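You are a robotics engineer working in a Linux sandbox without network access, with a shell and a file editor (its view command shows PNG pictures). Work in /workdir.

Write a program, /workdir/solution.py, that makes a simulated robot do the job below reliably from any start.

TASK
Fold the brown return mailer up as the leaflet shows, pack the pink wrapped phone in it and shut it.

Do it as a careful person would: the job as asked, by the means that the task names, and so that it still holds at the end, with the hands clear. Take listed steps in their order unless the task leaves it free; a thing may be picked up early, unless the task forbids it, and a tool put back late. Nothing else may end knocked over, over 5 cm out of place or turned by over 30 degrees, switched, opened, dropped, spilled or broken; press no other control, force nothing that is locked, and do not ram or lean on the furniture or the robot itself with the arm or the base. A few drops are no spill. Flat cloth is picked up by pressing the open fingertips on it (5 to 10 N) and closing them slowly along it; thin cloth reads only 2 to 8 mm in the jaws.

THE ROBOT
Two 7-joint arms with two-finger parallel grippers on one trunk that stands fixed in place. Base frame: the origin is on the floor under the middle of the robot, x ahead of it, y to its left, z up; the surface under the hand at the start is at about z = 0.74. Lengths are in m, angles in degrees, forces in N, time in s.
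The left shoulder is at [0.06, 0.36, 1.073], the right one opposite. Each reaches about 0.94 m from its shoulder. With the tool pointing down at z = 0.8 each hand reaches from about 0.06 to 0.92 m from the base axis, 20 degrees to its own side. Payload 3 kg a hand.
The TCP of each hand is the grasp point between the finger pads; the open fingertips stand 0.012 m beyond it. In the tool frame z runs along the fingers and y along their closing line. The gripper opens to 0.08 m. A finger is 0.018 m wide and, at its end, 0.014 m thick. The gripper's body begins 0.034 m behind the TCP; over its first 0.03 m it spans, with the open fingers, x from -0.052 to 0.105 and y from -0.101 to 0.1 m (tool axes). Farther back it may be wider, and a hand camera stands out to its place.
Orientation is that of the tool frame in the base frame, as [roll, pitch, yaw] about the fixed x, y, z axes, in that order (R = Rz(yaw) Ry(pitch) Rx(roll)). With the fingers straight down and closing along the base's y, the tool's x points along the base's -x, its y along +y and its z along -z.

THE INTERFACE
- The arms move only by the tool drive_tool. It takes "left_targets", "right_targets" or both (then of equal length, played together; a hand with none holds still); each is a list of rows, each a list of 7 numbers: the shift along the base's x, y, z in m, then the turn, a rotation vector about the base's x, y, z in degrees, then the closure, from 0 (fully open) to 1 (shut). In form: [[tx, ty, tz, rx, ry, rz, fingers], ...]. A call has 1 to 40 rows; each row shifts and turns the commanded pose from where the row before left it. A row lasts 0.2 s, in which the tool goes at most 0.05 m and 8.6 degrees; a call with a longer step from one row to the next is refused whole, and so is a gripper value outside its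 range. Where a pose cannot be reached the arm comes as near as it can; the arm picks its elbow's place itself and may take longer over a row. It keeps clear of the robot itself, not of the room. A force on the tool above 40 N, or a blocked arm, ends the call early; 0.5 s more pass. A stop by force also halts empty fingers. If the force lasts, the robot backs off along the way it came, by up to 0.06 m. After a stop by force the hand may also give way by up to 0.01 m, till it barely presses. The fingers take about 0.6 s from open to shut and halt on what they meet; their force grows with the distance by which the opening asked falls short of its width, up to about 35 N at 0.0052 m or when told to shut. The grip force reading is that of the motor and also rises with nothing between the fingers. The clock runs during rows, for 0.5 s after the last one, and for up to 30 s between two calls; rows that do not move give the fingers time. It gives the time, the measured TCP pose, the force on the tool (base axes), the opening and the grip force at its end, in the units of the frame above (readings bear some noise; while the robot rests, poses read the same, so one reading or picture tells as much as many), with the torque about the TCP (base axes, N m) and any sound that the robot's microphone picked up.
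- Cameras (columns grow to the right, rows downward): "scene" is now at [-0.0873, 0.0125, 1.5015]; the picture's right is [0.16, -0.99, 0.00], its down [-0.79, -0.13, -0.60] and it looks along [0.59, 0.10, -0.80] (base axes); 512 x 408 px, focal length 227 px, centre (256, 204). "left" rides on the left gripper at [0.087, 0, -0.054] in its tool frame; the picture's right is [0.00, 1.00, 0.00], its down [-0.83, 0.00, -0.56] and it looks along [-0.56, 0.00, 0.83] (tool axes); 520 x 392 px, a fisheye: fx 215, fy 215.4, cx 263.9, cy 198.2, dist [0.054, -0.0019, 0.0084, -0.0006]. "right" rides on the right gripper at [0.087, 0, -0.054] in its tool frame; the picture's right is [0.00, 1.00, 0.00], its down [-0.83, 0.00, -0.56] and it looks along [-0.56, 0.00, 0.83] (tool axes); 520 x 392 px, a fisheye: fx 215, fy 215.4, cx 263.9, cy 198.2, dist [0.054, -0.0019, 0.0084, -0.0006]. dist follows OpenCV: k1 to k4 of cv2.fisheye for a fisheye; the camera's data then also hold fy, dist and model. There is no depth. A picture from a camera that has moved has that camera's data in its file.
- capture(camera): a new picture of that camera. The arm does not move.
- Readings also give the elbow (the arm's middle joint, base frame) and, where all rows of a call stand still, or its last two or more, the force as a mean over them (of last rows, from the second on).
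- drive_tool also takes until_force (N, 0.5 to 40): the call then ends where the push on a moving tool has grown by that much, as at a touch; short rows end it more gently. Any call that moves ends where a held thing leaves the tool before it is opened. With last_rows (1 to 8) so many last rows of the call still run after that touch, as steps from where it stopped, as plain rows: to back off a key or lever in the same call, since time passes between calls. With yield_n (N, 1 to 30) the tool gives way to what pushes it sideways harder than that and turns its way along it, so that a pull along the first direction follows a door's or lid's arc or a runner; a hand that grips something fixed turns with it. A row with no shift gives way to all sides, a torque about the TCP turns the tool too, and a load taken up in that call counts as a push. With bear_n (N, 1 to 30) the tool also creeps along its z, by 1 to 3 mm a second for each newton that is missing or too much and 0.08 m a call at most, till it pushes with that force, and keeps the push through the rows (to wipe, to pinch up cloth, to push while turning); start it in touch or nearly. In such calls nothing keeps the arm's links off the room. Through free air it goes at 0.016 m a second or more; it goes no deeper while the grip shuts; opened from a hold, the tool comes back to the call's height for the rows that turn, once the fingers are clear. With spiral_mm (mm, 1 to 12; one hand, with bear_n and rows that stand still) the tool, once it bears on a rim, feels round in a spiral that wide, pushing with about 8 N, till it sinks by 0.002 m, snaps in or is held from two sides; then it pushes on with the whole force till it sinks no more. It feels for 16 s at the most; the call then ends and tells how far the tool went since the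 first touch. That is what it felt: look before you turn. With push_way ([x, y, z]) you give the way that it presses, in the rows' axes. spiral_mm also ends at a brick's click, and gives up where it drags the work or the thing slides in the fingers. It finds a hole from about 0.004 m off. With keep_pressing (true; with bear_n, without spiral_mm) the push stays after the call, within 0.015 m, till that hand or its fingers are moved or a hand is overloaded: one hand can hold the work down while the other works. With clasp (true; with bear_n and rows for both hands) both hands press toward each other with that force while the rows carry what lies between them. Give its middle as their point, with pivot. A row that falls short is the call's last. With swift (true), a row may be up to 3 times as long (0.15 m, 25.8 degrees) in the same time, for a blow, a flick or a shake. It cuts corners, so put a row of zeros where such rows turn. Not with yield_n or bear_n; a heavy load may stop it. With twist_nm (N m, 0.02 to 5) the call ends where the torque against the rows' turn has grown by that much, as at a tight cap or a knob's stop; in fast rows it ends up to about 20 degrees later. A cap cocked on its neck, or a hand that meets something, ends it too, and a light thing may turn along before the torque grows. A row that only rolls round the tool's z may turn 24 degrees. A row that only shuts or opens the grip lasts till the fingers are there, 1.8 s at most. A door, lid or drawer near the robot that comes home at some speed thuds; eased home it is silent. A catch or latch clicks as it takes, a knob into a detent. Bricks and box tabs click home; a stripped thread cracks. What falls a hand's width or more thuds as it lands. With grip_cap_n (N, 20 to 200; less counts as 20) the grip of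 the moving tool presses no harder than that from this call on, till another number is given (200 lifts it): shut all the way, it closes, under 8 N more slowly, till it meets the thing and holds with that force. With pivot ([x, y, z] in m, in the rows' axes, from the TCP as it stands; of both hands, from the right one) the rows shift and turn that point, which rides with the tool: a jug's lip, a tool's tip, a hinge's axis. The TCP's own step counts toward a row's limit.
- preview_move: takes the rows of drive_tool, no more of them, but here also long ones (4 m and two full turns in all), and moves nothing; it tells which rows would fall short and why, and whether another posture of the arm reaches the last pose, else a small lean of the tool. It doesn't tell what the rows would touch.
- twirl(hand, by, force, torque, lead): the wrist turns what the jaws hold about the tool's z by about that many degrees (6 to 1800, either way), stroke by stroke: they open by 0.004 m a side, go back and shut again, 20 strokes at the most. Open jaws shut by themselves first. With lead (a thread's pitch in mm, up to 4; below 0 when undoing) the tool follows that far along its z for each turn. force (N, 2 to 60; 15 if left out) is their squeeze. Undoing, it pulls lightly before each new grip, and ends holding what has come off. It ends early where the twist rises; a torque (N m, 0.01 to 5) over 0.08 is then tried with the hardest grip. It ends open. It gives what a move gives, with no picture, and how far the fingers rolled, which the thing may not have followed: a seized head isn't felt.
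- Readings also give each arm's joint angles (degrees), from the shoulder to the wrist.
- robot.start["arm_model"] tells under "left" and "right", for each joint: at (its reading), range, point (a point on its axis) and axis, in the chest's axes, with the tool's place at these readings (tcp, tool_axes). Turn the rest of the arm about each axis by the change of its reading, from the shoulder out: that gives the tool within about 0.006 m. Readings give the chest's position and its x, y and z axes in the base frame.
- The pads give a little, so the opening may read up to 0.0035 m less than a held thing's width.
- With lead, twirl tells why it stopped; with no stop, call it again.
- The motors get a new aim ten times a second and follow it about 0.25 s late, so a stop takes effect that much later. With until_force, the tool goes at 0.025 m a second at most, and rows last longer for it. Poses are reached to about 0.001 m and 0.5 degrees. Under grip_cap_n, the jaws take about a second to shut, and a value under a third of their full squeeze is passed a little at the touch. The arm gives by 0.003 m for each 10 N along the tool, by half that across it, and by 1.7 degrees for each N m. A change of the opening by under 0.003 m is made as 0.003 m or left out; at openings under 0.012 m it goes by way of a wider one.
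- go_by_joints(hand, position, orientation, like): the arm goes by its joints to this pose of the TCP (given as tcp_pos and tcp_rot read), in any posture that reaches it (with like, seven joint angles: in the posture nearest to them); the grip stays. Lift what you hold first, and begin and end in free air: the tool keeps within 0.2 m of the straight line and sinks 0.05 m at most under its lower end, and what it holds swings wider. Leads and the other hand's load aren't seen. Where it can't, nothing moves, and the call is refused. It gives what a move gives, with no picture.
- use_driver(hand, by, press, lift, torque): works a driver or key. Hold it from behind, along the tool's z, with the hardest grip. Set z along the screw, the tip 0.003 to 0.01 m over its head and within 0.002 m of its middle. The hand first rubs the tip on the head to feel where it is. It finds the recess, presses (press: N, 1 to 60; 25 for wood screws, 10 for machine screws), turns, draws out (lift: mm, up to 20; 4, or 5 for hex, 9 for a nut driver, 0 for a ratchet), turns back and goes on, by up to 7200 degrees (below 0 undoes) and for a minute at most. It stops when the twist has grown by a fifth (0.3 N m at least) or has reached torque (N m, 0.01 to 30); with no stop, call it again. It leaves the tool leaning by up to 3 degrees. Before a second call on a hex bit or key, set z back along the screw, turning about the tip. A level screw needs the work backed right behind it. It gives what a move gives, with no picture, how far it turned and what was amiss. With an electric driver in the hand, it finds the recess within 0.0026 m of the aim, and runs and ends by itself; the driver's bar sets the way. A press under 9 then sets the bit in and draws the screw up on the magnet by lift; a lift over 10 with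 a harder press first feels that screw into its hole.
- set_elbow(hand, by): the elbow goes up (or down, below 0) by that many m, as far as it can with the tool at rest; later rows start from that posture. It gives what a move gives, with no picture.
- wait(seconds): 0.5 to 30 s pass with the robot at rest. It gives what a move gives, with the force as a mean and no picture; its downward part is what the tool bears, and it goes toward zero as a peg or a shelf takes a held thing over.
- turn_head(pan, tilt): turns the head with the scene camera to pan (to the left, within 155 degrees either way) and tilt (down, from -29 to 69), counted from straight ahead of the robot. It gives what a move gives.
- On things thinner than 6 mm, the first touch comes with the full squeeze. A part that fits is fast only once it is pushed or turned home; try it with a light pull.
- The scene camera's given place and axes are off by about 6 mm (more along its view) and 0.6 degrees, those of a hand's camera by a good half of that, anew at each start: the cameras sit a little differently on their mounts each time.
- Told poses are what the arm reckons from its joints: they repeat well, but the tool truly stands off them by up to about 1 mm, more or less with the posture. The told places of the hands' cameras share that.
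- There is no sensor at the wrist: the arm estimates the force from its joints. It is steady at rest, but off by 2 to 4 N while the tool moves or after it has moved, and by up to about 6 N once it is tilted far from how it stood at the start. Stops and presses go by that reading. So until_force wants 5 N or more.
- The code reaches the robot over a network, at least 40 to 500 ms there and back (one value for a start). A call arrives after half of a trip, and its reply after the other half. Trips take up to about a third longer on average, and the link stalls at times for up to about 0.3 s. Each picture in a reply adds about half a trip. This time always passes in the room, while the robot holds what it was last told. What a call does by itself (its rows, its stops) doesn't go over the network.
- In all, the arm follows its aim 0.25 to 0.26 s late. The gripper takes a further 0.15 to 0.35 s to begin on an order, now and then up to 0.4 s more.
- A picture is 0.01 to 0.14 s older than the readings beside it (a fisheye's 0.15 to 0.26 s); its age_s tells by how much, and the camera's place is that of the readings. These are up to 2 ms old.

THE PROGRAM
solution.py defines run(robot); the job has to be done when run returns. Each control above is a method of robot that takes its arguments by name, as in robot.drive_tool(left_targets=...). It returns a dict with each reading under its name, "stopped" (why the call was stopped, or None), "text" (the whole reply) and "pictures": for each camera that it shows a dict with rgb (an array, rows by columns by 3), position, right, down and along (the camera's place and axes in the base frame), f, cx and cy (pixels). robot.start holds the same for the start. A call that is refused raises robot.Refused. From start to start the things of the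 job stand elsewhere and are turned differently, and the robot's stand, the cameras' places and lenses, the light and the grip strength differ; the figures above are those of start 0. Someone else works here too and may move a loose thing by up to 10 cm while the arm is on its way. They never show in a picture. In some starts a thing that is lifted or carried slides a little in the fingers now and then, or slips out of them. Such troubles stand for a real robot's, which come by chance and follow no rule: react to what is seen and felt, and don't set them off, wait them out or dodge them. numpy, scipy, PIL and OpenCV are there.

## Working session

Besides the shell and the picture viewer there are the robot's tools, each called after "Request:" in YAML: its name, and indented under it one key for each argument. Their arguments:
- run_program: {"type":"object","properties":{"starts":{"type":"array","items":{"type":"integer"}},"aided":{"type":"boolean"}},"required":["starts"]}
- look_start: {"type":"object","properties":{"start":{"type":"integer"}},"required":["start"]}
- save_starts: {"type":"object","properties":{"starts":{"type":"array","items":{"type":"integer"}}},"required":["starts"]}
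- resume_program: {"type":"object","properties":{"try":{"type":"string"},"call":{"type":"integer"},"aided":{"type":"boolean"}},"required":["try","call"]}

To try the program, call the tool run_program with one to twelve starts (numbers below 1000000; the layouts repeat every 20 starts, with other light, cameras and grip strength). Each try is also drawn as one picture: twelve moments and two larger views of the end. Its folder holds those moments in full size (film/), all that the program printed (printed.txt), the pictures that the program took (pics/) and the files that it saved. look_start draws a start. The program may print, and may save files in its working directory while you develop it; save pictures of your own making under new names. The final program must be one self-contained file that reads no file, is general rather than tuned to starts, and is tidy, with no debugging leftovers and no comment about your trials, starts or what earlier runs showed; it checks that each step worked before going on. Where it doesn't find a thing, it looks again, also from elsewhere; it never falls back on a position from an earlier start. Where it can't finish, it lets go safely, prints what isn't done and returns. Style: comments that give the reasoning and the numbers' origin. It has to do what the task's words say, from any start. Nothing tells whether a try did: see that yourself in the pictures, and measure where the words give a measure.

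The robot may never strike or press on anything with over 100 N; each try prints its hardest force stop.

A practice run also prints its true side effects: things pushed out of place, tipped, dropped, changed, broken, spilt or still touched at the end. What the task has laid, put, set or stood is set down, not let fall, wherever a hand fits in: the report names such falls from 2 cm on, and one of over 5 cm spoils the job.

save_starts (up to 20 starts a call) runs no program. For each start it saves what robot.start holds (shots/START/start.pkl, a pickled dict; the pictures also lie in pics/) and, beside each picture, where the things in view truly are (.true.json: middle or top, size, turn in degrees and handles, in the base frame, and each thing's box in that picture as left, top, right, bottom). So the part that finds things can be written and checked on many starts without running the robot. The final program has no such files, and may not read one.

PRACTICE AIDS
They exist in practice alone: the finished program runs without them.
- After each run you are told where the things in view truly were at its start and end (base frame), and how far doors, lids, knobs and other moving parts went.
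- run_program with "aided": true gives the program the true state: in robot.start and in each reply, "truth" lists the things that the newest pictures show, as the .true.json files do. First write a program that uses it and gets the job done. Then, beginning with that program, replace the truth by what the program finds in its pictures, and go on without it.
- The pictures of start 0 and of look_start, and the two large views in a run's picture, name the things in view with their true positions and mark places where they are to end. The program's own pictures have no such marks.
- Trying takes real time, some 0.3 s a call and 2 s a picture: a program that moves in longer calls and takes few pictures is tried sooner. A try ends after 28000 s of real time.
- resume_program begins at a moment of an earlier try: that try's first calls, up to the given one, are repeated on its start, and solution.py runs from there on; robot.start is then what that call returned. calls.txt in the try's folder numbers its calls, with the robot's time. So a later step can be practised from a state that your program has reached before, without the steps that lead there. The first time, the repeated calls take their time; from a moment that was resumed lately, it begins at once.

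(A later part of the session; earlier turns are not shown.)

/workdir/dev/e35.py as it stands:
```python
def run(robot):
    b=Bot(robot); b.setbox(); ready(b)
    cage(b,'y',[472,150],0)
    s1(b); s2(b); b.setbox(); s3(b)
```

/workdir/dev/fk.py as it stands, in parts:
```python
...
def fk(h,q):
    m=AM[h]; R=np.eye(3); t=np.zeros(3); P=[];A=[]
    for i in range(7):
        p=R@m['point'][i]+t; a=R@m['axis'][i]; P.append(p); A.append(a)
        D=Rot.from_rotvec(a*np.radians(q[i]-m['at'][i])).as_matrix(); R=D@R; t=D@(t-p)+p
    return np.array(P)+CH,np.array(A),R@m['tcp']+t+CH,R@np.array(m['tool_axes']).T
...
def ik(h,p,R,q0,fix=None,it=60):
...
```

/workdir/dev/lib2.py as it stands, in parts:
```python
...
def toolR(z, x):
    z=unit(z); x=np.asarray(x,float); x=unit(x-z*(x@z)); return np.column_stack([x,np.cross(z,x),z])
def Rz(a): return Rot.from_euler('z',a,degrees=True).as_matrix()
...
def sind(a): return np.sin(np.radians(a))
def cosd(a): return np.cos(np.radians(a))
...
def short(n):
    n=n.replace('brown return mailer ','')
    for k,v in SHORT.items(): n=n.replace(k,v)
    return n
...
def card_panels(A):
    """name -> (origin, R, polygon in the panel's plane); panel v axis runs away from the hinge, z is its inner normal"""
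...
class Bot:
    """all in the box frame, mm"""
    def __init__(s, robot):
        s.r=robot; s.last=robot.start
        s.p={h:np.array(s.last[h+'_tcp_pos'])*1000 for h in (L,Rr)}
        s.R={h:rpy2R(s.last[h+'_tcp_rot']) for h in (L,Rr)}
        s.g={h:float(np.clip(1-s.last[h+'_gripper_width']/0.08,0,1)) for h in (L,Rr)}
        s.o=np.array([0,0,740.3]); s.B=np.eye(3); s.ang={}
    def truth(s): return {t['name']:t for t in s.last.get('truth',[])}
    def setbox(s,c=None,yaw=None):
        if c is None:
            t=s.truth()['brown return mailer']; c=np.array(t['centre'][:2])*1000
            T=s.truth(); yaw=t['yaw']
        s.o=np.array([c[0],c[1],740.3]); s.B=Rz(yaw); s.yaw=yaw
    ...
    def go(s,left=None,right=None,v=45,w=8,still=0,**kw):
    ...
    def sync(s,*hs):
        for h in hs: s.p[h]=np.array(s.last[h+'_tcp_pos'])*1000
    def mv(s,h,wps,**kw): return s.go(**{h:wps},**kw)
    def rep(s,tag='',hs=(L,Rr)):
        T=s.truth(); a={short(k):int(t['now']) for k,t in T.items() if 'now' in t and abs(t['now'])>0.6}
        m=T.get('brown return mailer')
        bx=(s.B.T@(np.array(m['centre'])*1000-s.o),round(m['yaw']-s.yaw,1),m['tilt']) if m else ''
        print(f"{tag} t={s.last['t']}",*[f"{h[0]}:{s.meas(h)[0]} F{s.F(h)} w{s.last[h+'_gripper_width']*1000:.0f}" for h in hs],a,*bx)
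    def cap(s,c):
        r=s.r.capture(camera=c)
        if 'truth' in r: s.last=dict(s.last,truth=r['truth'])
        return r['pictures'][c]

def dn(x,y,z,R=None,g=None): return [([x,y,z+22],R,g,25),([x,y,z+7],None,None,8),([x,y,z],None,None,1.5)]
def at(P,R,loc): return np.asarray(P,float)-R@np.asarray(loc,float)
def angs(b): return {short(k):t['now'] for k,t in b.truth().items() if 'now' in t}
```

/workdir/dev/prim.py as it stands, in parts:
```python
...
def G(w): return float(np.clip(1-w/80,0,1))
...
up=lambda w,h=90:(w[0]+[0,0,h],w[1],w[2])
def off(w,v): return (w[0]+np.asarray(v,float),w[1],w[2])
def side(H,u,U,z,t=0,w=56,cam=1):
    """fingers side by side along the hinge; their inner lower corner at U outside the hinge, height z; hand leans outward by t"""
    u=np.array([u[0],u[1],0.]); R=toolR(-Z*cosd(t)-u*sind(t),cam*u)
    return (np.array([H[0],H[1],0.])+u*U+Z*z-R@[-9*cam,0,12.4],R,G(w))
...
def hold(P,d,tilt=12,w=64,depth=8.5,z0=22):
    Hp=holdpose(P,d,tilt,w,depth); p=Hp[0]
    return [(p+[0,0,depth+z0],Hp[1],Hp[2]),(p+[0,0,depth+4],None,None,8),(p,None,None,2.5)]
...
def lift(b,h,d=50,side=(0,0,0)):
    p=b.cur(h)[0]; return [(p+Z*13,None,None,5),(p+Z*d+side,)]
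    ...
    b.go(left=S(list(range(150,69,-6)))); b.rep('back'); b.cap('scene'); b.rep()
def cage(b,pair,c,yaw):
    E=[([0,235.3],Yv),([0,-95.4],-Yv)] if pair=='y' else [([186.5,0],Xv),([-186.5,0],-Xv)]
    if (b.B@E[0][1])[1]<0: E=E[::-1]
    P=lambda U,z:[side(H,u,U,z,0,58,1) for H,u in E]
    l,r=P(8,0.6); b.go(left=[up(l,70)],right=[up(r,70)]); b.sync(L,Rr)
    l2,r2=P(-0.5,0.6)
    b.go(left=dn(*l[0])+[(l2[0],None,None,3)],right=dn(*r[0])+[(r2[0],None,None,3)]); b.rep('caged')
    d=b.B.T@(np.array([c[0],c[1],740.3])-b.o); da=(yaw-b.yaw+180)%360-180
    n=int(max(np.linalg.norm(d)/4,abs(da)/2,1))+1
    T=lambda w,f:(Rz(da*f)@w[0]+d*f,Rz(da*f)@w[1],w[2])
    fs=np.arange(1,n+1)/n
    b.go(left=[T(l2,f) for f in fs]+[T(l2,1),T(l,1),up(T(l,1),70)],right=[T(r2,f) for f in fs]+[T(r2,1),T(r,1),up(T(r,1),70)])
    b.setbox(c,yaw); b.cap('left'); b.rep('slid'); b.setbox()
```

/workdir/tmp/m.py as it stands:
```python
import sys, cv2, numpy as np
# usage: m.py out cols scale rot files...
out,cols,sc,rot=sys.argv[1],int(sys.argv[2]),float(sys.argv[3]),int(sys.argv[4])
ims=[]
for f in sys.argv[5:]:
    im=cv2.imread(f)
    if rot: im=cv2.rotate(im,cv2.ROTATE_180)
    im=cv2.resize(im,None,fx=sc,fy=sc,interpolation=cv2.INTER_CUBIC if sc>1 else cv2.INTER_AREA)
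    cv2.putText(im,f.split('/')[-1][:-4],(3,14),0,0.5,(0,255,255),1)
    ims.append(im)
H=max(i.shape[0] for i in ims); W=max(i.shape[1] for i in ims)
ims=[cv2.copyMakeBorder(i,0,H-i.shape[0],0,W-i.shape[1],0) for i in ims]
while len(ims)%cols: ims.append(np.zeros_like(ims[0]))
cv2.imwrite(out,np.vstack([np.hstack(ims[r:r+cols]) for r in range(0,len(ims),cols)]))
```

Request:
run_program:
  starts: [17]
  aided: true

```text
start 17: the program ran to its end; ended at 17 s after 7 calls; force stops 1, the hardest at 40 N; side effects: return box front is still touched; return box flap is still touched; picture: runs/053_start17/film.png
truly, at the start (base frame, m): brown return mailer middle [0.426, 0.065, 0.741], turned -17.0 degrees; pink wrapped phone middle [0.539, -0.114, 0.751], turned 156.0 degrees; brown return mailer inside top [0.427, 0.068, 0.743], turned -17.0 degrees; red front shell middle [0.564, -0.318, 0.751], turned -90.0 degrees; white keypad middle [0.424, -0.318, 0.756], turned -90.0 degrees; brown return mailer right front ear middle [0.512, -0.038, 0.741], turned to -0.0 degrees (shut 90.0, open 0.0); green keypad board middle [0.564, -0.403, 0.754], turned -90.0 degrees; small display middle [0.424, -0.403, 0.755], turned -90.0 degrees; large parts board middle [0.507, -0.403, 0.746], turned -90.0 degrees; brown return mailer front wall middle [0.405, -0.006, 0.741], turned to 0.0 degrees (shut 90.0, open 0.0); brown return mailer tuck flap middle [0.49, 0.27, 0.741], turned to -0.0 degrees (shut 90.0, open 0.0); brown return mailer right inner wall middle [0.586, 0.016, 0.741], turned to 0.0 degrees (shut 90.0, open 0.0); brown return mailer right wall top middle [0.562, 0.023, 0.741], turned to 0.0 degrees (shut 90.0, open 0.0); brown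 return mailer lid middle [0.469, 0.205, 0.741], turned to -0.0 degrees (shut 90.0, open 0.0); brown return mailer right outer wall middle [0.537, 0.03, 0.741], turned to -0.0 degrees (shut 90.0, open 0.0); brown return mailer left lid wing middle [0.376, 0.235, 0.741], turned to 0.0 degrees (shut 90.0, open 0.0)
truly, at the end (base frame, m): brown return mailer middle [0.443, 0.098, 0.742], turned -11.0 degrees; pink wrapped phone middle [0.539, -0.114, 0.751], turned 156.0 degrees; brown return mailer inside top [0.444, 0.102, 0.743], turned -11.0 degrees; brown return mailer tuck flap middle [0.484, 0.309, 0.742], turned to -0.0 degrees (shut 90.0, open 0.0); brown return mailer front wall middle [0.43, 0.025, 0.742], turned to -0.0 degrees (shut 90.0, open 0.0); brown return mailer lid middle [0.471, 0.242, 0.742], turned to 0.0 degrees (shut 90.0, open 0.0); brown return mailer right front ear middle [0.54, 0.006, 0.742], turned to 0.0 degrees (shut 90.0, open 0.0); brown return mailer left front ear middle [0.32, 0.047, 0.742], turned to 0.1 degrees (shut 90.0, open 0.0); brown return mailer left lid wing middle [0.375, 0.262, 0.742], turned to 0.1 degrees (shut 90.0, open 0.0); brown return mailer right lid wing middle [0.567, 0.225, 0.742], turned to 0.0 degrees (shut 90.0, open 0.0); brown return mailer right outer wall middle [0.557, 0.076, 0.742], turned to 0.0 degrees (shut 90.0, open 0.0); brown return mailer left outer wall middle [0.329, 0.119, 0.742], turned to 0.0 degrees (shut 90.0, open 0.0); brown return mailer back wall middle [0.457, 0.171, 0.742], turned to 0.0 degrees (shut 90.0, open 0.0); brown return mailer right wall top middle [0.583, 0.071, 0.742], turned to -0.0 degrees (shut 90.0, open 0.0); brown return mailer left wall top middle [0.304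, 0.124, 0.742], turned to -0.0 degrees (shut 90.0, open 0.0); brown return mailer right inner wall middle [0.607, 0.067, 0.742], turned to -0.0 degrees (shut 90.0, open 0.0)
truly, parts that move: brown return mailer right front ear turns from 90 (shut) to 0 (open) degrees: -0 at the start, -0 to -0 on the way, 0 at the end; brown return mailer front wall turns from 90 (shut) to 0 (open) degrees: 0 at the start, 0 to 0 on the way, -0 at the end; brown return mailer tuck flap turns from 90 (shut) to 0 (open) degrees: -0 at the start, -0 to -0 on the way, -0 at the end; brown return mailer right inner wall turns from 90 (shut) to 0 (open) degrees: 0 at the start, 0 to 0 on the way, -0 at the end; brown return mailer right wall top turns from 90 (shut) to 0 (open) degrees: 0 at the start, 0 to 0 on the way, -0 at the end; brown return mailer lid turns from 90 (shut) to 0 (open) degrees: -0 at the start, -0 to -0 on the way, 0 at the end; brown return mailer right outer wall turns from 90 (shut) to 0 (open) degrees: -0 at the start, -0 to -0 on the way, 0 at the end; brown return mailer left lid wing turns from 90 (shut) to 0 (open) degrees: 0 at the start, 0 to 0.1 on the way, 0.1 at the end
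left [ 16.   3.  16. 138. -22.  52. -42.] [0.24, 0.4429, 1.3331]
right [ 20.   3.  12. 138. -22.  52. -42.] [0.2409, -0.4459, 1.331]
caged t=14.4 l:[ -0.4 244.8  13. ] F[-0.9  2.6 -1.2] w58 r:[   0.  -104.7   12. ] F[ 0.4 -2.8 -0.2] w58 {} [1.  0.3 1.7] 0.0 0
   !! ['stopped in row 11 (right hand): the force on the tool passed its limit at 40 N (the readings are from after the stop); the commanded pose is now the measured one']
STOPPED stopped in row 11 (right hand): the force on the tool passed its limit at 40 N (the readings are from after the stop); the commanded pose is now the measured one
```

```bash
cd /workdir; python3 - <<'E'
s=open('dev/prim.py').read()
j=s.index('def cage(')
s=s[:j]+'''def cage(b,pair,c,yaw):
    E=[([0,235.3],Yv),([0,-95.4],-Yv)] if pair=='y' else [([186.5,0],Xv),([-186.5,0],-Xv)]
    if (b.B@E[0][1])[1]<0: E=E[::-1]
    P=lambda U,z:[side(H,u,U,z,0,58,1) for H,u in E]
    l,r=P(8,1.0); b.go(left=[up(l,70)],right=[up(r,70)]); b.sync(L,Rr)
    l2,r2=P(-1.2,1.0); l3,r3=P(-1.4,7)
    b.go(left=dn(*l[0])+[(l2[0],None,None,3),(l3[0],None,None,3)],right=dn(*r[0])+[(r2[0],None,None,3),(r3[0],None,None,3)]); b.rep('caged')
    d=b.B.T@(np.array([c[0],c[1],740.3])-b.o); da=(yaw-b.yaw+180)%360-180
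    n=int(max(np.linalg.norm(d)/8,abs(da)/2,1))+1
    T=lambda w,f:(Rz(da*f)@w[0]+d*f,Rz(da*f)@w[1],w[2])
    fs=np.arange(1,n+1)/n
    b.go(left=[T(l3,f) for f in fs],right=[T(r3,f) for f in fs]); b.rep('there')
    l,r=P(8,5)
    b.go(left=[T(l,1),up(T(l,1),70)],right=[T(r,1),up(T(r,1),70)])
    b.setbox(c,yaw); b.cap('left'); b.rep('slid'); b.setbox()
'''
open('dev/prim.py','w').write(s)
E
cat dev/lib2.py dev/prim.py dev/e35.py > solution.py; python3 dev/dry.py 17 | grep -B1 -A1 '##' | cut -c1-150
```

```text
slid t=11.2 l:[  0.  252.3  87.4] F[0. 0. 0.] w58 r:[  -0.  -112.4   87.4] F[0. 0. 0.] w58 {} [-46.  -85.    0.7] -17.0 0
   ## hands 8 bbox body row 10
down t=17.0 l:[22.  78.3  9.4] F[0. 0. 0.] w64 r:[ 25.  -79.3  14.8] F[0. 0. 0.] w46 {} [0.  0.  0.7] 0.0 0
--
b125 t=53.9 l:[-30.    4.9  96.6] F[0. 0. 0.] w70 r:[-156.3    0.     8.4] F[0. 0. 0.] w72 {} [0.  0.  0.7] 0.0 0
   ## hands -1 body bbox row 4
b150 t=55.4 l:[-30.  -13.   56.3] F[0. 0. 0.] w70 r:[-156.3    0.     8.4] F[0. 0. 0.] w72 {} [0.  0.  0.7] 0.0 0
   ## hands -4 body bbox row 2
156 t=56.9 l:[-30.  -16.8  48.2] F[0. 0. 0.] w70 r:[-156.3    0.     8.4] F[0. 0. 0.] w72 {} [0.  0.  0.7] 0.0 0
   ## hands -1 body bbox row 0
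back t=60.2 l:[-30.  120.9 165.2] F[0. 0. 0.] w70 r:[-156.3    0.     8.4] F[0. 0. 0.] w72 {} [0.  0.  0.7] 0.0 0
```

Request:
run_program:
  starts: [17]
  aided: true

```text
start 17: the program ran to its end; ended at 102 s after 32 calls; force stops 0; side effects: return box left inner is still touched; picture: runs/054_start17/film.png
truly, at the start (base frame, m): brown return mailer middle [0.426, 0.065, 0.741], turned -17.0 degrees; pink wrapped phone middle [0.539, -0.114, 0.751], turned 156.0 degrees; brown return mailer inside top [0.427, 0.068, 0.743], turned -17.0 degrees; red front shell middle [0.564, -0.318, 0.751], turned -90.0 degrees; white keypad middle [0.424, -0.318, 0.756], turned -90.0 degrees; brown return mailer right front ear middle [0.512, -0.038, 0.741], turned to -0.0 degrees (shut 90.0, open 0.0); green keypad board middle [0.564, -0.403, 0.754], turned -90.0 degrees; small display middle [0.424, -0.403, 0.755], turned -90.0 degrees; large parts board middle [0.507, -0.403, 0.746], turned -90.0 degrees; brown return mailer front wall middle [0.405, -0.006, 0.741], turned to 0.0 degrees (shut 90.0, open 0.0); brown return mailer tuck flap middle [0.49, 0.27, 0.741], turned to -0.0 degrees (shut 90.0, open 0.0); brown return mailer right inner wall middle [0.586, 0.016, 0.741], turned to 0.0 degrees (shut 90.0, open 0.0); brown return mailer right wall top middle [0.562, 0.023, 0.741], turned to 0.0 degrees (shut 90.0, open 0.0); brown return mailer lid middle [0.469, 0.205, 0.741], turned to -0.0 degrees (shut 90.0, open 0.0); brown return mailer right outer wall middle [0.537, 0.03, 0.741], turned to -0.0 degrees (shut 90.0, open 0.0); brown return mailer left lid wing middle [0.376, 0.235, 0.741], turned to 0.0 degrees (shut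 90.0, open 0.0)
truly, at the end (base frame, m): brown return mailer middle [0.472, 0.172, 0.742], turned 0.0 degrees; pink wrapped phone middle [0.539, -0.114, 0.751], turned 156.0 degrees; brown return mailer inside top [0.472, 0.176, 0.743], turned 0.0 degrees; brown return mailer left inner wall middle [0.305, 0.173, 0.741], turned to 0.3 degrees (shut 90.0, open 0.0); brown return mailer left wall top middle [0.33, 0.173, 0.741], turned to -0.2 degrees (shut 90.0, open 0.0); brown return mailer left outer wall middle [0.356, 0.173, 0.742], turned to -0.1 degrees (shut 90.0, open 0.0); brown return mailer left back ear middle [0.361, 0.228, 0.762], turned to -6.3 degrees (shut 90.0, open 0.0); brown return mailer left front ear middle [0.36, 0.118, 0.762], turned to -1.1 degrees (shut 90.0, open 0.0); brown return mailer tuck flap middle [0.473, 0.216, 0.905], turned to 1.4 degrees (shut 90.0, open 0.0); brown return mailer lid middle [0.472, 0.223, 0.836], turned to 9.2 degrees (shut 90.0, open 0.0); brown return mailer left lid wing middle [0.375, 0.223, 0.838], turned to 0.1 degrees (shut 90.0, open 0.0); brown return mailer back wall middle [0.472, 0.225, 0.764], turned to 85.8 degrees (shut 90.0, open 0.0); brown return mailer right lid wing middle [0.57, 0.222, 0.838], turned to 0.2 degrees (shut 90.0, open 0.0); brown return mailer front wall middle [0.472, 0.117, 0.763], turned to 80.9 degrees (shut 90.0, open 0.0); brown return mailer right back ear middle [0.584, 0.227, 0.762], turned to -6.3 degrees (shut 90.0, open 0.0); brown return mailer right outer wall middle [0.588, 0.172, 0.742], turned to 0.0 degrees (shut 90.0, open 0.0)
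truly, parts that move: brown return mailer right front ear turns from 90 (shut) to 0 (open) degrees: -0 at the start, -5.2 to -0 on the way, -1.1 at the end; brown return mailer front wall turns from 90 (shut) to 0 (open) degrees: 0 at the start, 0 to 138.3 on the way, 80.9 at the end; brown return mailer tuck flap turns from 90 (shut) to 0 (open) degrees: -0 at the start, -0 to 1.7 on the way, 1.4 at the end; brown return mailer right inner wall turns from 90 (shut) to 0 (open) degrees: 0 at the start, 0 to 0 on the way, -0 at the end; brown return mailer right wall top turns from 90 (shut) to 0 (open) degrees: 0 at the start, 0 to 0 on the way, 0 at the end; brown return mailer lid turns from 90 (shut) to 0 (open) degrees: -0 at the start, -0 to 23.2 on the way, 9.2 at the end; brown return mailer right outer wall turns from 90 (shut) to 0 (open) degrees: -0 at the start, -0 to 1.9 on the way, 0 at the end; brown return mailer left lid wing turns from 90 (shut) to 0 (open) degrees: 0 at the start, 0 to 0.1 on the way, 0.1 at the end
5, 'Rfear': -5} [0.  6.  0.7] -1.0 0
back t=69.7 l:[22.1 71.7 67.9] F[-0.5 -0.7 -2.1] w64 r:[-22.  -98.5  81. ] F[ 1.9  1.1 -1.9] w70 {'bwall': 9, 'fwall': 82, 'Lfear': -1, 'Rfear': -1} [ 0.  22.   9.7] 0.0 10
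 t=69.7 l:[22.1 71.7 67.9] F[-0.5 -0.7 -2.1] w64 r:[-22.  -98.5  81. ] F[ 1.9  1.1 -1.9] w70 {'bwall': 9, 'fwall': 82, 'Lfear': -1, 'Rfear': -1} [ 0.  22.   9.7] 0.0 10
ready t=76.2 l:[-29.8 267.2  27.6] F[-1.4 -0.9 -1.7] w70 r:[-156.1    1.5   16.9] F[ 0.5 -6.6 14.9] w73 {'Lfear': -1, 'fwall': 82, 'bwall': 9} [ 0.  -1.   1.7] 0.0 0
b25 t=77.8 l:[-30.2 227.1  74.9] F[-1.1 -2.   2.5] w70 r:[-156.1    1.5   16.8] F[ 0.4 -7.1 17. ] w73 {'Lfear': -1, 'lid': 4, 'fwall': 82, 'bwall': 21} [ 0.  -1.   1.7] 0.0 0
b50 t=79.4 l:[-30.3 179.6 135.7] F[ 0.2 -0.2  2. ] w70 r:[-156.1    1.5   16.8] F[ 0.1 -6.4 16.5] w73 {'Linn': 0, 'tuck': 1, 'Lout': -1, 'Lfear': -1, 'lid': 11, 'bwall': 40, 'fwall': 82} [ 0.  -1.   1.7] 0.0 0
b75 t=81.0 l:[-29.9 112.1 167.6] F[-2.1 -1.9  1. ] w70 r:[-156.1    1.5   16.8] F[ 0.1 -6.7 17.1] w73 {'Linn': 0, 'tuck': 1, 'Lout': -1, 'Lfear': -1, 'lid': 11, 'bwall': 66, 'fwall': 82} [ 0.  -1.   1.7] 0.0 0
b100 t=82.6 l:[-29.9  43.2 148.7] F[1.9 0.7 1.9] w70 r:[-156.1    1.6   16.8] F[ 0.2 -6.1 16.6] w73 {'tuck': 1, 'lid': 10, 'Lfear': -1, 'bwall': 92, 'fwall': 82} [ 0.  -1.   1.7] 0.0 0
b125 t=84.2 l:[-29.8   5.3  96.7] F[-1.9 -0.1  2.1] w70 r:[-156.     1.6   16.8] F[ 0.1 -6.3 16.3] w73 {'lid': 7, 'tuck': 1, 'Lfear': -1, 'bwall': 120, 'fwall': 82, 'Rfear': -1} [ 0.  -1.   1.7] 0.0 0
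   ## hands -1 body bbox row 4
b150 t=85.8 l:[-29.7 -12.5  57.5] F[-1.6  0.7  4.1] w70 r:[-156.     1.6   16.8] F[ 0.1 -6.5 16.6] w73 {'lid': 20, 'Lbear': -3, 'fwall': 82, 'bwall': 138, 'Lfear': -1, 'tuck': 1, 'Rfear': -1, 'Rbear': -3} [ 0.  -1.   1.7] 0.0 0
   ## hands -4 body bbox row 2
156 t=87.4 l:[-29.2 -16.5  51.6] F[-0.3 -0.4 10.7] w70 r:[-156.1    1.6   16.8] F[ 0.3 -6.4 16.5] w73 {'lid': 23, 'fwall': 81, 'Lbear': -11, 'bwall': 142, 'Lfear': -1, 'tuck': 1, 'Rfear': -1, 'Rbear': -11} [ 0.  -1.   0.7] 0.0 0
   ## hands -1 body bbox row 0
back t=101.7 l:[-29.9 121.3 164.9] F[-1.6 -2.2  2.8] w70 r:[-156.     1.6   16.8] F[ 0.7 -5.7 16.2] w73 {'Lbear': -6, 'Lfear': -1, 'tuck': 1, 'lid': 9, 'bwall': 85, 'fwall': 80, 'Rbear': -6} [ 0.  -1.   1.7] 0.0 0
 t=101.7 l:[-29.9 121.3 164.9] F[-1.6 -2.2  2.8] w70 r:[-156.     1.6   16.8] F[ 0.7 -5.7 16.2] w73 {'Lbear': -6, 'Lfear': -1, 'tuck': 1, 'lid': 9, 'bwall': 85, 'fwall': 80, 'Rbear': -6} [ 0.  -1.   1.7] 0.0 0
```

```bash
cd /workdir; head -14 runs/054_start17/printed.txt | cut -c1-220; tail -4 runs/054_start17/calls.txt; ls runs/054_start17/pics; python3 tmp/m.py tmp/a.png 2 1.5 0 runs/054_start17/pics/*_scene.png
```

```text
left [ 17.   4.  16. 138. -23.  53. -41.] [0.238, 0.4419, 1.3341]
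right [ 20.   3.  12. 138. -22.  53. -41.] [0.2419, -0.4459, 1.33]
caged t=14.8 l:[  0.2 245.3  18.7] F[-0.6  4.5 -2.3] w58 r:[   0.5 -104.    18.5] F[-0.2 -6.5 -1.5] w58 {} [0.7 1.2 6.7] 0.0 0
there t=17.9 l:[-52.  328.8  18.9] F[-2.2  5.5 -1. ] w58 r:[50.  -5.  18.7] F[ 2.4 -6.8 -2. ] w58 {} [20.1 95.   6.7] 17.0 0
slid t=19.2 l:[ -0.1 251.7  86.6] F[-0.8 -1.3  0.7] w58 r:[   0.5 -111.7   87.4] F[ 0.3  0.1 -0.6] w58 {} [0.  1.  1.7] 0.0 0
down t=25.1 l:[22.  78.2 17.3] F[-3.5  2.1 24.2] w64 r:[ 24.6 -79.6  14.6] F[ 1.1 -0.4 -1.2] w46 {} [0.  0.  1.7] 0.0 0
rel t=30.1 l:[21.9 78.9 17.1] F[-4.   2.9 24.1] w64 r:[ 24.6 -75.9  69.4] F[ 1.   0.7 -1.2] w46 {'bwall': 9, 'lid': 0, 'Rout': 1, 'Lout': 1} [1.  1.  9.7] 0.0 9
ramp t=34.1 l:[22.  78.8 17.1] F[-3.5  1.9 23.6] w64 r:[ -22.3 -102.8   16.6] F[ 1.3 -0.3  0. ] w70 {'bwall': 9, 'lid': 0, 'Rout': 1, 'Lout': 1} [1.  1.  9.7] 0.0 9
press t=37.5 l:[22.2 10.5 16.9] F[-4.8  2.6 25.1] w64 r:[ -22.1 -103.2   14.9] F[ 1.5 -2.8 -5.1] w70 {'fwall': 18, 'bwall': 9, 'Rout': 1, 'lid': 0, 'Lout': 1} [0.  1.  0.7] 0.0 0
s140 t=42.1 l:[22.2 10.5 16.9] F[-4.6  3.1 24.8] w64 r:[-21.3 -39.4  34.4] F[ 0.3 -1.9  3.5] w70 {'fwall': 134, 'bwall': 9, 'lid': 0} [0.  1.  0.7] 0.0 0
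gone t=43.7 l:[22.1 71.1 68.3] F[-1.1 -3.1 -1.3] w64 r:[-21.3 -38.3  34.2] F[ 0.7 -0.7  4.1] w70 {'fwall': 134, 'bwall': 9} [0.  3.  0.7] 0.0 0
150 t=45.5 l:[21.8 71.5 68.2] F[-1.3 -2.3 -2. ] w64 r:[-21.3 -34.   33.4] F[-0.9 -1.3  6.9] w70 {'fwall': 137, 'bwall': 9, 'Lfear': -3, 'Rfear': -3} [0.  6.  0.7] -1.0 0
held t=66.1 l:[21.8 71.4 68.2] F[-1.4 -2.3 -2.1] w64 r:[-21.3 -33.6  33. ] F[-1.  -1.7  6.1] w70 {'fwall': 138, 'bwall': 9, 'Lfear': -5, 'Rfear': -5} [0.  6.  0.7] -1.0 0
back t=69.7 l:[22.1 71.7 67.9] F[-0.5 -0.7 -2.1] w64 r:[-22.  -98.5  81. ] F[ 1.9  1.1 -1.9] w70 {'bwall': 9, 'fwall': 82, 'Lfear': -1, 'Rfear': -1} [ 0.  22.   9.7] 0.0 10
29 87.4 s drive_tool
30 98.2 s wait
31 101.7 s drive_tool
32 101.8 s capture
000_left.json
000_left.png
000_right.json
000_right.png
000_scene.json
000_scene.png
011_left.json
011_left.png
014_right.json
014_right.png
028_right.json
028_right.png
042_scene.json
042_scene.png
```

View /workdir/tmp/a.png

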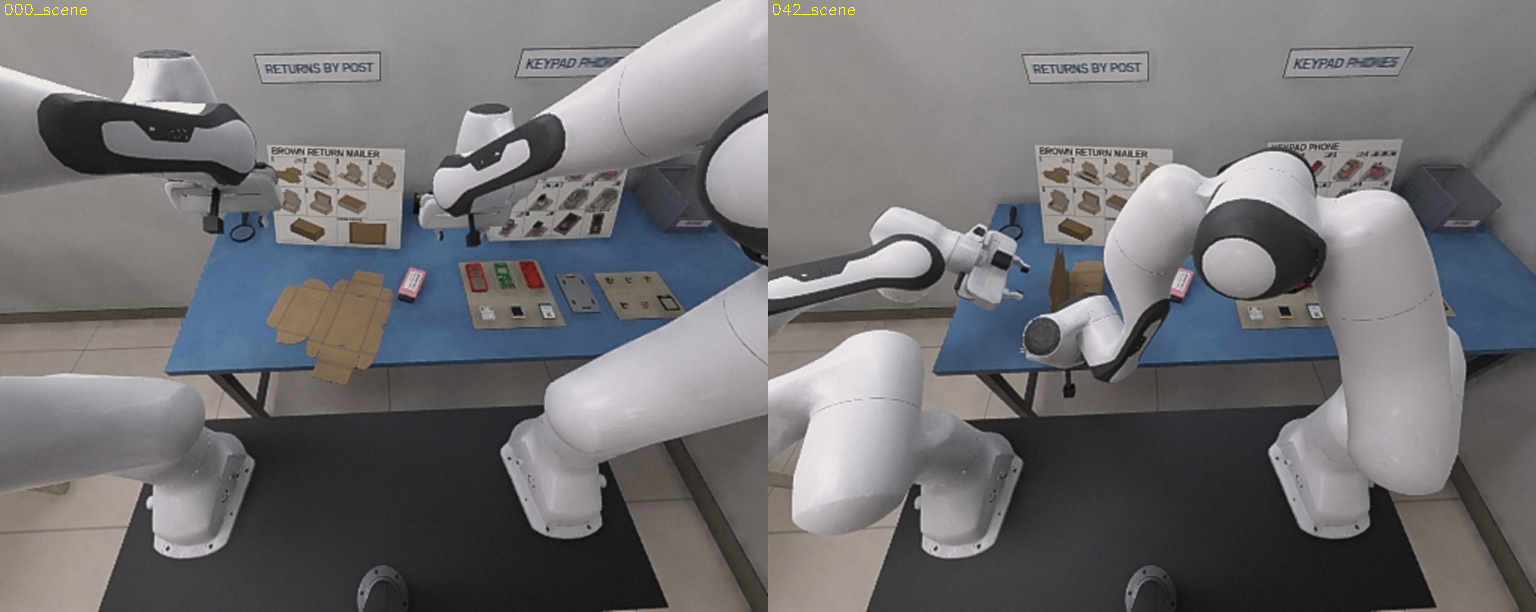

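```bash
cd /workdir; cat > tmp/ik1.py <<'E'
import sys; sys.path.insert(0,'dev')
from fk import *
from lib2 import toolR,sind,cosd,Rz
np.set_printoptions(precision=2)
Z=np.array([0,0,1.]); Y=np.array([0,1.,0])
for h,s,y in (('right',-1,0.0),('left',1,0.22),('right',-1,-0.08),('left',1,0.1)):
  for yawd in (0,):
    u=Rz(yawd*s)@(Y*s)
    R=toolR(-Z*cosd(60)-u*sind(60),Z); p=np.array([0.47,y,0.775])
    print(h,y,yawd)
    for q3 in (-60,-30,0,20,40,60):
        best=None
        for q0 in ([10,30,q3,130,60,60,100],[10,30,q3,130,60,90,-200],[0,30,q3,130,-60,60,100],[0,30,q3,130,-60,60,-200]):
            q,e=ik(h,p,R,q0,fix=2,it=150)
            q=(q+180)%360-180
            if e<1e-3 and -33<q[5]<179 and 6<q[3]<174 and abs(q[1])<99: best=q; P=fk(h,q)[0]
        if best is not None: print('  ',np.round(best),'elbow',P[3],'wrist',P[5])
E
python3 tmp/ik1.py
```

```text
right 0.0 0
   [ 93.  64. -60. 133. 136.  93.  41.] elbow [ 0.12 -0.06  1.18] wrist [ 0.41 -0.15  0.94]
   [ 60.  38. -30. 130. 117.  67.  25.] elbow [ 0.22 -0.16  1.28] wrist [ 0.43 -0.14  0.95]
   [ 30.  34.   0. 128. 109.  52.  20.] elbow [ 0.27 -0.24  1.29] wrist [ 0.44 -0.14  0.95]
   [ 10.  36.  20. 128. 105.  43.  17.] elbow [ 0.3  -0.29  1.28] wrist [ 0.44 -0.14  0.95]
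   [ -24.   72.   40.  113. -110.  -23. -167.] elbow [ 0.37 -0.44  1.11] wrist [ 0.49 -0.22  0.8 ]
   [-28.  62.  60. 126.  86.  10.  12.] elbow [ 0.36 -0.44  1.19] wrist [ 0.45 -0.14  0.95]
left 0.22 0
   [ 63.  57. -60. 140. 108. 103.  18.] elbow [0.25 0.14 1.21] wrist [0.44 0.36 0.95]
   [ 31.  33. -30. 139.  92.  75.  14.] elbow [0.28 0.27 1.3 ] wrist [0.45 0.36 0.95]
   [  0.  29.   0. 139.  83.  61.  14.] elbow [0.29 0.36 1.31] wrist [0.45 0.36 0.95]
   [-20.  31.  20. 139.  77.  52.  16.] elbow [0.28 0.41 1.31] wrist [0.45 0.36 0.95]
   [-41.  37.  40. 140.  68.  40.  20.] elbow [0.28 0.48 1.29] wrist [0.44 0.36 0.95]
right -0.08 0
   [ 84.  60. -60. 138. 127.  97.  32.] elbow [ 0.16 -0.08  1.2 ] wrist [ 0.42 -0.22  0.94]
   [ 51.  35. -30. 135. 109.  71.  20.] elbow [ 0.24 -0.2   1.29] wrist [ 0.44 -0.22  0.95]
   [ 20.  31.   0. 134. 101.  56.  17.] elbow [ 0.28 -0.28  1.3 ] wrist [ 0.44 -0.22  0.95]
   [  0.  33.  20. 134.  97.  46.  15.] elbow [ 0.3  -0.33  1.3 ] wrist [ 0.45 -0.22  0.95]
   [-20.  40.  40. 134.  90.  34.  14.] elbow [ 0.31 -0.4   1.27] wrist [ 0.45 -0.22  0.95]
   [-41.  59.  60. 135.  71.  13.  20.] elbow [ 0.33 -0.5   1.2 ] wrist [ 0.44 -0.22  0.95]
left 0.1 0
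   [ 81.  59. -60. 139. 124.  98.  30.] elbow [0.17 0.08 1.2 ] wrist [0.43 0.24 0.94]
   [ 48.  35. -30. 136. 107.  71.  19.] elbow [0.25 0.21 1.29] wrist [0.44 0.24 0.95]
   [ 18.  30.   0. 136.  99.  57.  16.] elbow [0.28 0.29 1.3 ] wrist [0.45 0.24 0.95]
   [ -3.  32.  20. 135.  94.  47.  15.] elbow [0.3  0.34 1.3 ] wrist [0.45 0.24 0.95]
   [-23.  39.  40. 135.  87.  35.  15.] elbow [0.31 0.41 1.28] wrist [0.45 0.24 0.95]
   [-45.  58.  60. 137.  66.  14.  23.] elbow [0.32 0.51 1.2 ] wrist [0.44 0.24 0.95]
```

```bash
cd /workdir; cat >> dev/prim.py <<'E'
def panel(b,n,u,v):
    o,R,_=card_panels(angs(b))[n]; return o+R@[u,v,0],R
def park(b,h):
    s=1 if h==L else -1
    p=b.B.T@(np.array([430,s*300,980.])-b.o); R=b.B.T@toolR(-Z,[-1,0,0])
    return (p,R,0)
def turn(b,c,yaw):
    P,_=panel(b,'tuck',0,39); R=toolR(-Z,[-1,0,0])
    p=P-Z*8
    b.go(right=lift(b,Rr,120,(-10,0,0))+[park(b,Rr)],left=[(p+[0,60,50],),(p+Z*45,R,G(50))]); 
    b.go(left=[(p,None,None,15),(p,None,1)],still=2); b.rep('pinched')
    d=b.B.T@(np.array([c[0],c[1],740.3])-b.o); da=(yaw-b.yaw+180)%360-180
    T=lambda f,z:(Rz(da*f)@p+d*f+Z*z,Rz(da*f)@R)
    b.go(left=[(p+Z*15,None,None,8)]+[T(f,15) for f in np.arange(1,15)/14]+[T(1,15),(*T(1,0),None,4),(*T(1,0),G(50)),(*T(1,0),G(50)),T(1,50)])
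    b.setbox(c,yaw); b.cap('left'); b.rep('turned'); b.setbox()
def earpose(s,f,a0,c0,wall=85,t=58,z=23):
    u=Xv*s; R=toolR(-Z*cosd(t)-u*sind(t),Z); zl=z+9*sind(t)
    yh=f*(51.5+zl/np.tan(np.radians(wall)))
    return (np.array([s*(90+a0),yh-f*(c0-14),zl])-R@[9,0,12.4],R,1)
def ears(b,s,end=-11):
    W,H=(Rr,L) if s>0 else (L,Rr); A=angs(b)
    Hd=hold([-20*s,-8],[0,-1],8,w=76,depth=9.5,z0=60)
    E=lambda f,a,c:earpose(s,f,a,c,A['fwall' if f<0 else 'bwall'])
    e0=E(-1,30,-10)
    b.go(**{W:[off(e0,[s*60,-20,120]),off(e0,[0,0,40]),e0]})
    b.go(**{H:[off(Hd[0],[-s*30,-30,120])]+Hd}); b.rep('hold')
    for a,c in ((29,10),(24,28),(12,42),(0,46),(end,46)):
        b.go(**{W:[(*E(-1,a,c),10)]}); b.rep('f%d,%d'%(a,c))
    b.go(**{W:[(*E(-1,20,46),12),E(-1,58,46),E(1,58,-10),E(1,34,-10)]}); b.rep('rel')
    for a,c in ((34,10),(32,28),(22,44),(0,46),(end,46)):
        b.go(**{W:[(*E(1,a,c),10)]}); b.rep('b%d,%d'%(a,c))
    b.go(**{W:[(*E(1,20,46),12),E(1,58,46),off(E(1,58,46),[s*40,-20,100])]}); b.rep('rel')
    b.go(**{H:lift(b,H,70)+[off(Hd[0],[-s*60,-30,130])]}); b.cap('scene'); b.rep('done')
E
cat > dev/e36.py <<'E'
def run(robot):
    b=Bot(robot); b.cap('scene'); b.setbox()
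    turn(b,[470,110],-90)
    ears(b,1); b.setbox(); ears(b,-1)
E
cat dev/lib2.py dev/prim.py dev/e36.py > solution.py
```

```text
(no output)
```

Request:
resume_program:
  try: "054_start17"
  call: 31
  aided: true

```text
start 17: the program crashed; ended at 161 s after 28 calls; force stops 0; side effects: return box is still touched; return box left front ear is still touched; picture: runs/055_start17/film.png
truly, at the start (base frame, m): brown return mailer middle [0.426, 0.065, 0.741], turned -17.0 degrees; pink wrapped phone middle [0.539, -0.114, 0.751], turned 156.0 degrees; brown return mailer inside top [0.427, 0.068, 0.743], turned -17.0 degrees; red front shell middle [0.564, -0.318, 0.751], turned -90.0 degrees; white keypad middle [0.424, -0.318, 0.756], turned -90.0 degrees; brown return mailer right front ear middle [0.512, -0.038, 0.741], turned to -0.0 degrees (shut 90.0, open 0.0); green keypad board middle [0.564, -0.403, 0.754], turned -90.0 degrees; small display middle [0.424, -0.403, 0.755], turned -90.0 degrees; large parts board middle [0.507, -0.403, 0.746], turned -90.0 degrees; brown return mailer front wall middle [0.405, -0.006, 0.741], turned to 0.0 degrees (shut 90.0, open 0.0); brown return mailer tuck flap middle [0.49, 0.27, 0.741], turned to -0.0 degrees (shut 90.0, open 0.0); brown return mailer right inner wall middle [0.586, 0.016, 0.741], turned to 0.0 degrees (shut 90.0, open 0.0); brown return mailer right wall top middle [0.562, 0.023, 0.741], turned to 0.0 degrees (shut 90.0, open 0.0); brown return mailer lid middle [0.469, 0.205, 0.741], turned to -0.0 degrees (shut 90.0, open 0.0); brown return mailer right outer wall middle [0.537, 0.03, 0.741], turned to -0.0 degrees (shut 90.0, open 0.0); brown return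 mailer left lid wing middle [0.376, 0.235, 0.741], turned to 0.0 degrees (shut 90.0, open 0.0)
truly, at the end (base frame, m): brown return mailer middle [0.456, 0.11, 0.741], turned -90.0 degrees; pink wrapped phone middle [0.618, -0.12, 0.751], turned 153.0 degrees; brown return mailer inside top [0.46, 0.111, 0.743], turned -90.0 degrees; brown return mailer left front ear middle [0.418, 0.187, 0.765], turned to 127.0 degrees (shut 90.0, open 0.0); brown return mailer left outer wall middle [0.456, 0.227, 0.742], turned to 0.1 degrees (shut 90.0, open 0.0); brown return mailer front wall middle [0.401, 0.11, 0.763], turned to 81.2 degrees (shut 90.0, open 0.0); brown return mailer back wall middle [0.511, 0.111, 0.764], turned to 81.9 degrees (shut 90.0, open 0.0); brown return mailer left wall top middle [0.456, 0.252, 0.742], turned to -0.2 degrees (shut 90.0, open 0.0); brown return mailer left inner wall middle [0.456, 0.277, 0.742], turned to 0.2 degrees (shut 90.0, open 0.0); brown return mailer left back ear middle [0.513, 0.222, 0.762], turned to -6.3 degrees (shut 90.0, open 0.0); brown return mailer right front ear middle [0.421, 0.01, 0.765], turned to 61.7 degrees (shut 90.0, open 0.0); brown return mailer right back ear middle [0.492, 0.01, 0.765], turned to 62.1 degrees (shut 90.0, open 0.0); brown return mailer right outer wall middle [0.456, -0.006, 0.742], turned to 0.0 degrees (shut 90.0, open 0.0); brown return mailer lid middle [0.514, 0.111, 0.836], turned to 7.4 degrees (shut 90.0, open 0.0); brown return mailer left lid wing middle [0.514, 0.208, 0.838], turned to 0.1 degrees (shut 90.0, open 0.0); brown return mailer right wall top middle [0.457, -0.031, 0.742], turned to -0.0 degrees (shut 90.0, open 0.0)
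truly, parts that move: brown return mailer right front ear turns from 90 (shut) to 0 (open) degrees: -0 at the start, -5.2 to 124 on the way, 61.7 at the end; brown return mailer front wall turns from 90 (shut) to 0 (open) degrees: 0 at the start, 0 to 138.3 on the way, 81.2 at the end; brown return mailer tuck flap turns from 90 (shut) to 0 (open) degrees: -0 at the start, -0.5 to 1.7 on the way, -0.5 at the end; brown return mailer right inner wall turns from 90 (shut) to 0 (open) degrees: 0 at the start, 0 to 0 on the way, 0 at the end; brown return mailer right wall top turns from 90 (shut) to 0 (open) degrees: 0 at the start, 0 to 0 on the way, -0 at the end; brown return mailer lid turns from 90 (shut) to 0 (open) degrees: -0 at the start, -0 to 23.2 on the way, 7.4 at the end; brown return mailer right outer wall turns from 90 (shut) to 0 (open) degrees: -0 at the start, -0 to 1.9 on the way, 0 at the end; brown return mailer left lid wing turns from 90 (shut) to 0 (open) degrees: 0 at the start, 0 to 0.1 on the way, 0.1 at the end
 'lid': 7, 'Lbear': -6, 'Lfear': -1} [0.  0.  0.7] 0.0 0
rel t=141.8 l:[-20.7   0.4  15.5] F[-1.2 -4.6 23.1] w76 r:[203.5   2.5 122. ] F[-1.4  0.6 -2.1] w0 {'bwall': 81, 'fwall': 80, 'lid': 7, 'Lfear': -1, 'Lbear': -6, 'Rbear': 62, 'Rfear': 61} [0.  0.  0.7] 0.0 0
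done t=144.4 l:[-80.8 -30.  205.6] F[ 2.3 -0.  -0.9] w76 r:[203.4   4.2 121.8] F[-0.7  0.9 -2.2] w0 {'Rbear': 62, 'Rfear': 61, 'lid': 7, 'Lfear': -1, 'fwall': 80, 'Lbear': -6} [-0.  -1.   0.7] 0.0 0
hold t=155.4 l:[-135.8  -81.2   29.4] F[ 1.3 -2.   0.1] w0 r:[20.1 -0.2 15.4] F[ 9.4 -8.3 32.3] w76 {'Lfear': -1, 'fwall': 80, 'bwall': 81, 'Rbear': 62, 'Rfear': 61, 'lid': 7, 'Lbear': -6} [0.  1.  0.7] 0.0 0
f29,10 t=156.6 l:[-134.2  -61.9   29.1] F[ 0.6 -3.6  2.2] w0 r:[20.  -0.1 15.4] F[ 9.2 -8.6 32.7] w76 {'Lfear': 13, 'fwall': 83, 'bwall': 81, 'Rfear': 61, 'Rbear': 62, 'lid': 7, 'Lbear': -6} [0.  1.  0.7] 0.0 0
f24,28 t=157.5 l:[-129.9  -42.7   29.5] F[ 1.4 -2.6  4.5] w0 r:[19.7  0.2 15.4] F[ 8.2 -7.6 32.2] w76 {'Lfear': 43, 'fwall': 90, 'bwall': 81, 'Rfear': 61, 'Rbear': 62, 'lid': 7, 'Lbear': -6} [0.  1.  0.7] 0.0 0
f12,42 t=158.5 l:[-117.7  -29.    28.9] F[ 1.2 -2.3  1.6] w0 r:[19.7  0.3 15.4] F[ 8.3 -7.7 32.8] w76 {'Lfear': 72, 'fwall': 90, 'bwall': 81, 'Rfear': 61, 'Lbear': -6, 'Rbear': 62, 'lid': 7} [0.  1.  0.7] 0.0 0
f0,46 t=159.5 l:[-106.2  -24.7   29.5] F[ 0.9 -2.3  2. ] w0 r:[19.7  0.3 15.4] F[ 8.3 -7.6 32.4] w76 {'Lfear': 91, 'fwall': 82, 'bwall': 81, 'Lbear': -6, 'Rfear': 61, 'Rbear': 62, 'lid': 7} [0.  1.  0.7] 0.0 0
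   ## hands 5 tip body row 1
f-11,46 t=160.5 l:[-95.2 -25.2  29.9] F[ 0.8 -1.6  2. ] w0 r:[19.6  0.3 15.4] F[ 7.8 -6.9 31.5] w76 {'Lfear': 127, 'fwall': 81, 'bwall': 81, 'Lbear': -6, 'Rfear': 61, 'Rbear': 62, 'lid': 7} [0.  1.  0.7] 0.0 0
Traceback (most recent call last):
  File "solution.py", line 352, in run
    ears(b,1); b.setbox(); ears(b,-1)
                           ~~~~^^^^^^
  File "solution.py", line 344, in ears
    b.go(**{W:[(*E(-1,20,46),12),E(-1,58,46),E(1,58,-10),E(1,34,-10)]}); b.rep('rel')
                                             ~^^^^^^^^^^
  File "solution.py", line 338, in <lambda>
    E=lambda f,a,c:earpose(s,f,a,c,A['fwall' if f<0 else 'bwall'])
                                   ~^^^^^^^^^^^^^^^^^^^^^^^^^^^^^
KeyError: 'bwall'
```

```bash
cd /workdir; python3 - <<'E'
s=open('dev/lib2.py').read()
s=s.replace("def angs(b): return {short(k):t['now'] for k,t in b.truth().items() if 'now' in t}","""def angs(b):
    b.ang.update({short(k):t['now'] for k,t in b.truth().items() if 'now' in t}); return dict(b.ang)""")
s=s.replace("        m=T.get('brown return mailer')\n","        m=T.get('brown return mailer'); angs(s)\n")
s=s.replace("    def rep(s,tag='',hs=(L,Rr)):","    def rep(s,tag='',hs=(L,Rr),only=None):")
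s=s.replace("if 'now' in t and abs(t['now'])>0.6}","if 'now' in t and abs(t['now']-s.shown.get(k,0))>1.5}\n        s.shown.update({k:t['now'] for k,t in T.items() if short(k) in a})")
s=s.replace("s.ang={}","s.ang={}; s.shown={}")
open('dev/lib2.py','w').write(s)
E
cat >> dev/prim.py <<'E'
def usq(b,ths,pre,t=0,z0=1.0,w=58):
    P=lambda a,pre,dz=0:[side([s*93.3,0],Xv*s,(93.2-pre)*cosd(a),z0+dz+(93.2-pre)*sind(a),t,w,1) for s in (-1,1)]
    l,r=P(0,-8); b.go(left=[up(l,100),up(l,40)],right=[up(r,100),up(r,40)]); b.sync(L,Rr)
    l2,r2=P(0,pre)
    b.go(left=dn(*l[0])+[(l2[0],None,None,3)],right=dn(*r[0])+[(r2[0],None,None,3)]); b.rep('caged')
    for grp in ths:
        W=[P(a,pre) for a in grp]; b.go(left=[w[0] for w in W],right=[w[1] for w in W]); b.rep('u%d'%grp[-1])
    return P
E
cat > dev/e37.py <<'E'
def run(robot):
    b=Bot(robot); b.cap('scene'); b.setbox(); b.ang.update(bwall=81,fwall=80)
    E=lambda f,a,c:earpose(-1,f,a,c,81); W,H,s,end=L,Rr,-1,-11
    b.go(**{W:[(*E(-1,20,46),12),E(-1,58,46),E(1,58,-10),E(1,34,-10)]}); b.rep('rel')
    b.go(**{W:[(*E(1,a,c),10) for a,c in ((34,10),(32,28),(22,44),(0,46),(end,46))]}); b.rep('b')
    b.go(**{W:[(*E(1,20,46),12),E(1,58,46),off(E(1,58,46),[s*40,-20,100])]}); b.rep('rel')
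    b.go(**{H:lift(b,H,70)+[(np.array([80,-38,150]),)]}); b.cap('scene'); b.rep('done'); b.setbox()
    b.go(left=[(np.array([-220,0,150]),b.B.T@toolR(-Z,[-1,0,0]))])
    P=usq(b,[(1,3,6),(9,12),(15,18),(22,26),(30,34),(38,42)],1.7)
    W=[P(a,p) for a,p in ((36,0),(30,-3),(24,-10))]; b.go(left=[w[0] for w in W],right=[w[1] for w in W]); b.rep('rel')
E
cat dev/lib2.py dev/prim.py dev/e37.py > solution.py; tail -3 runs/055_start17/calls.txt
```

```text
57 158.5 s drive_tool
58 159.5 s drive_tool
59 160.5 s drive_tool
```

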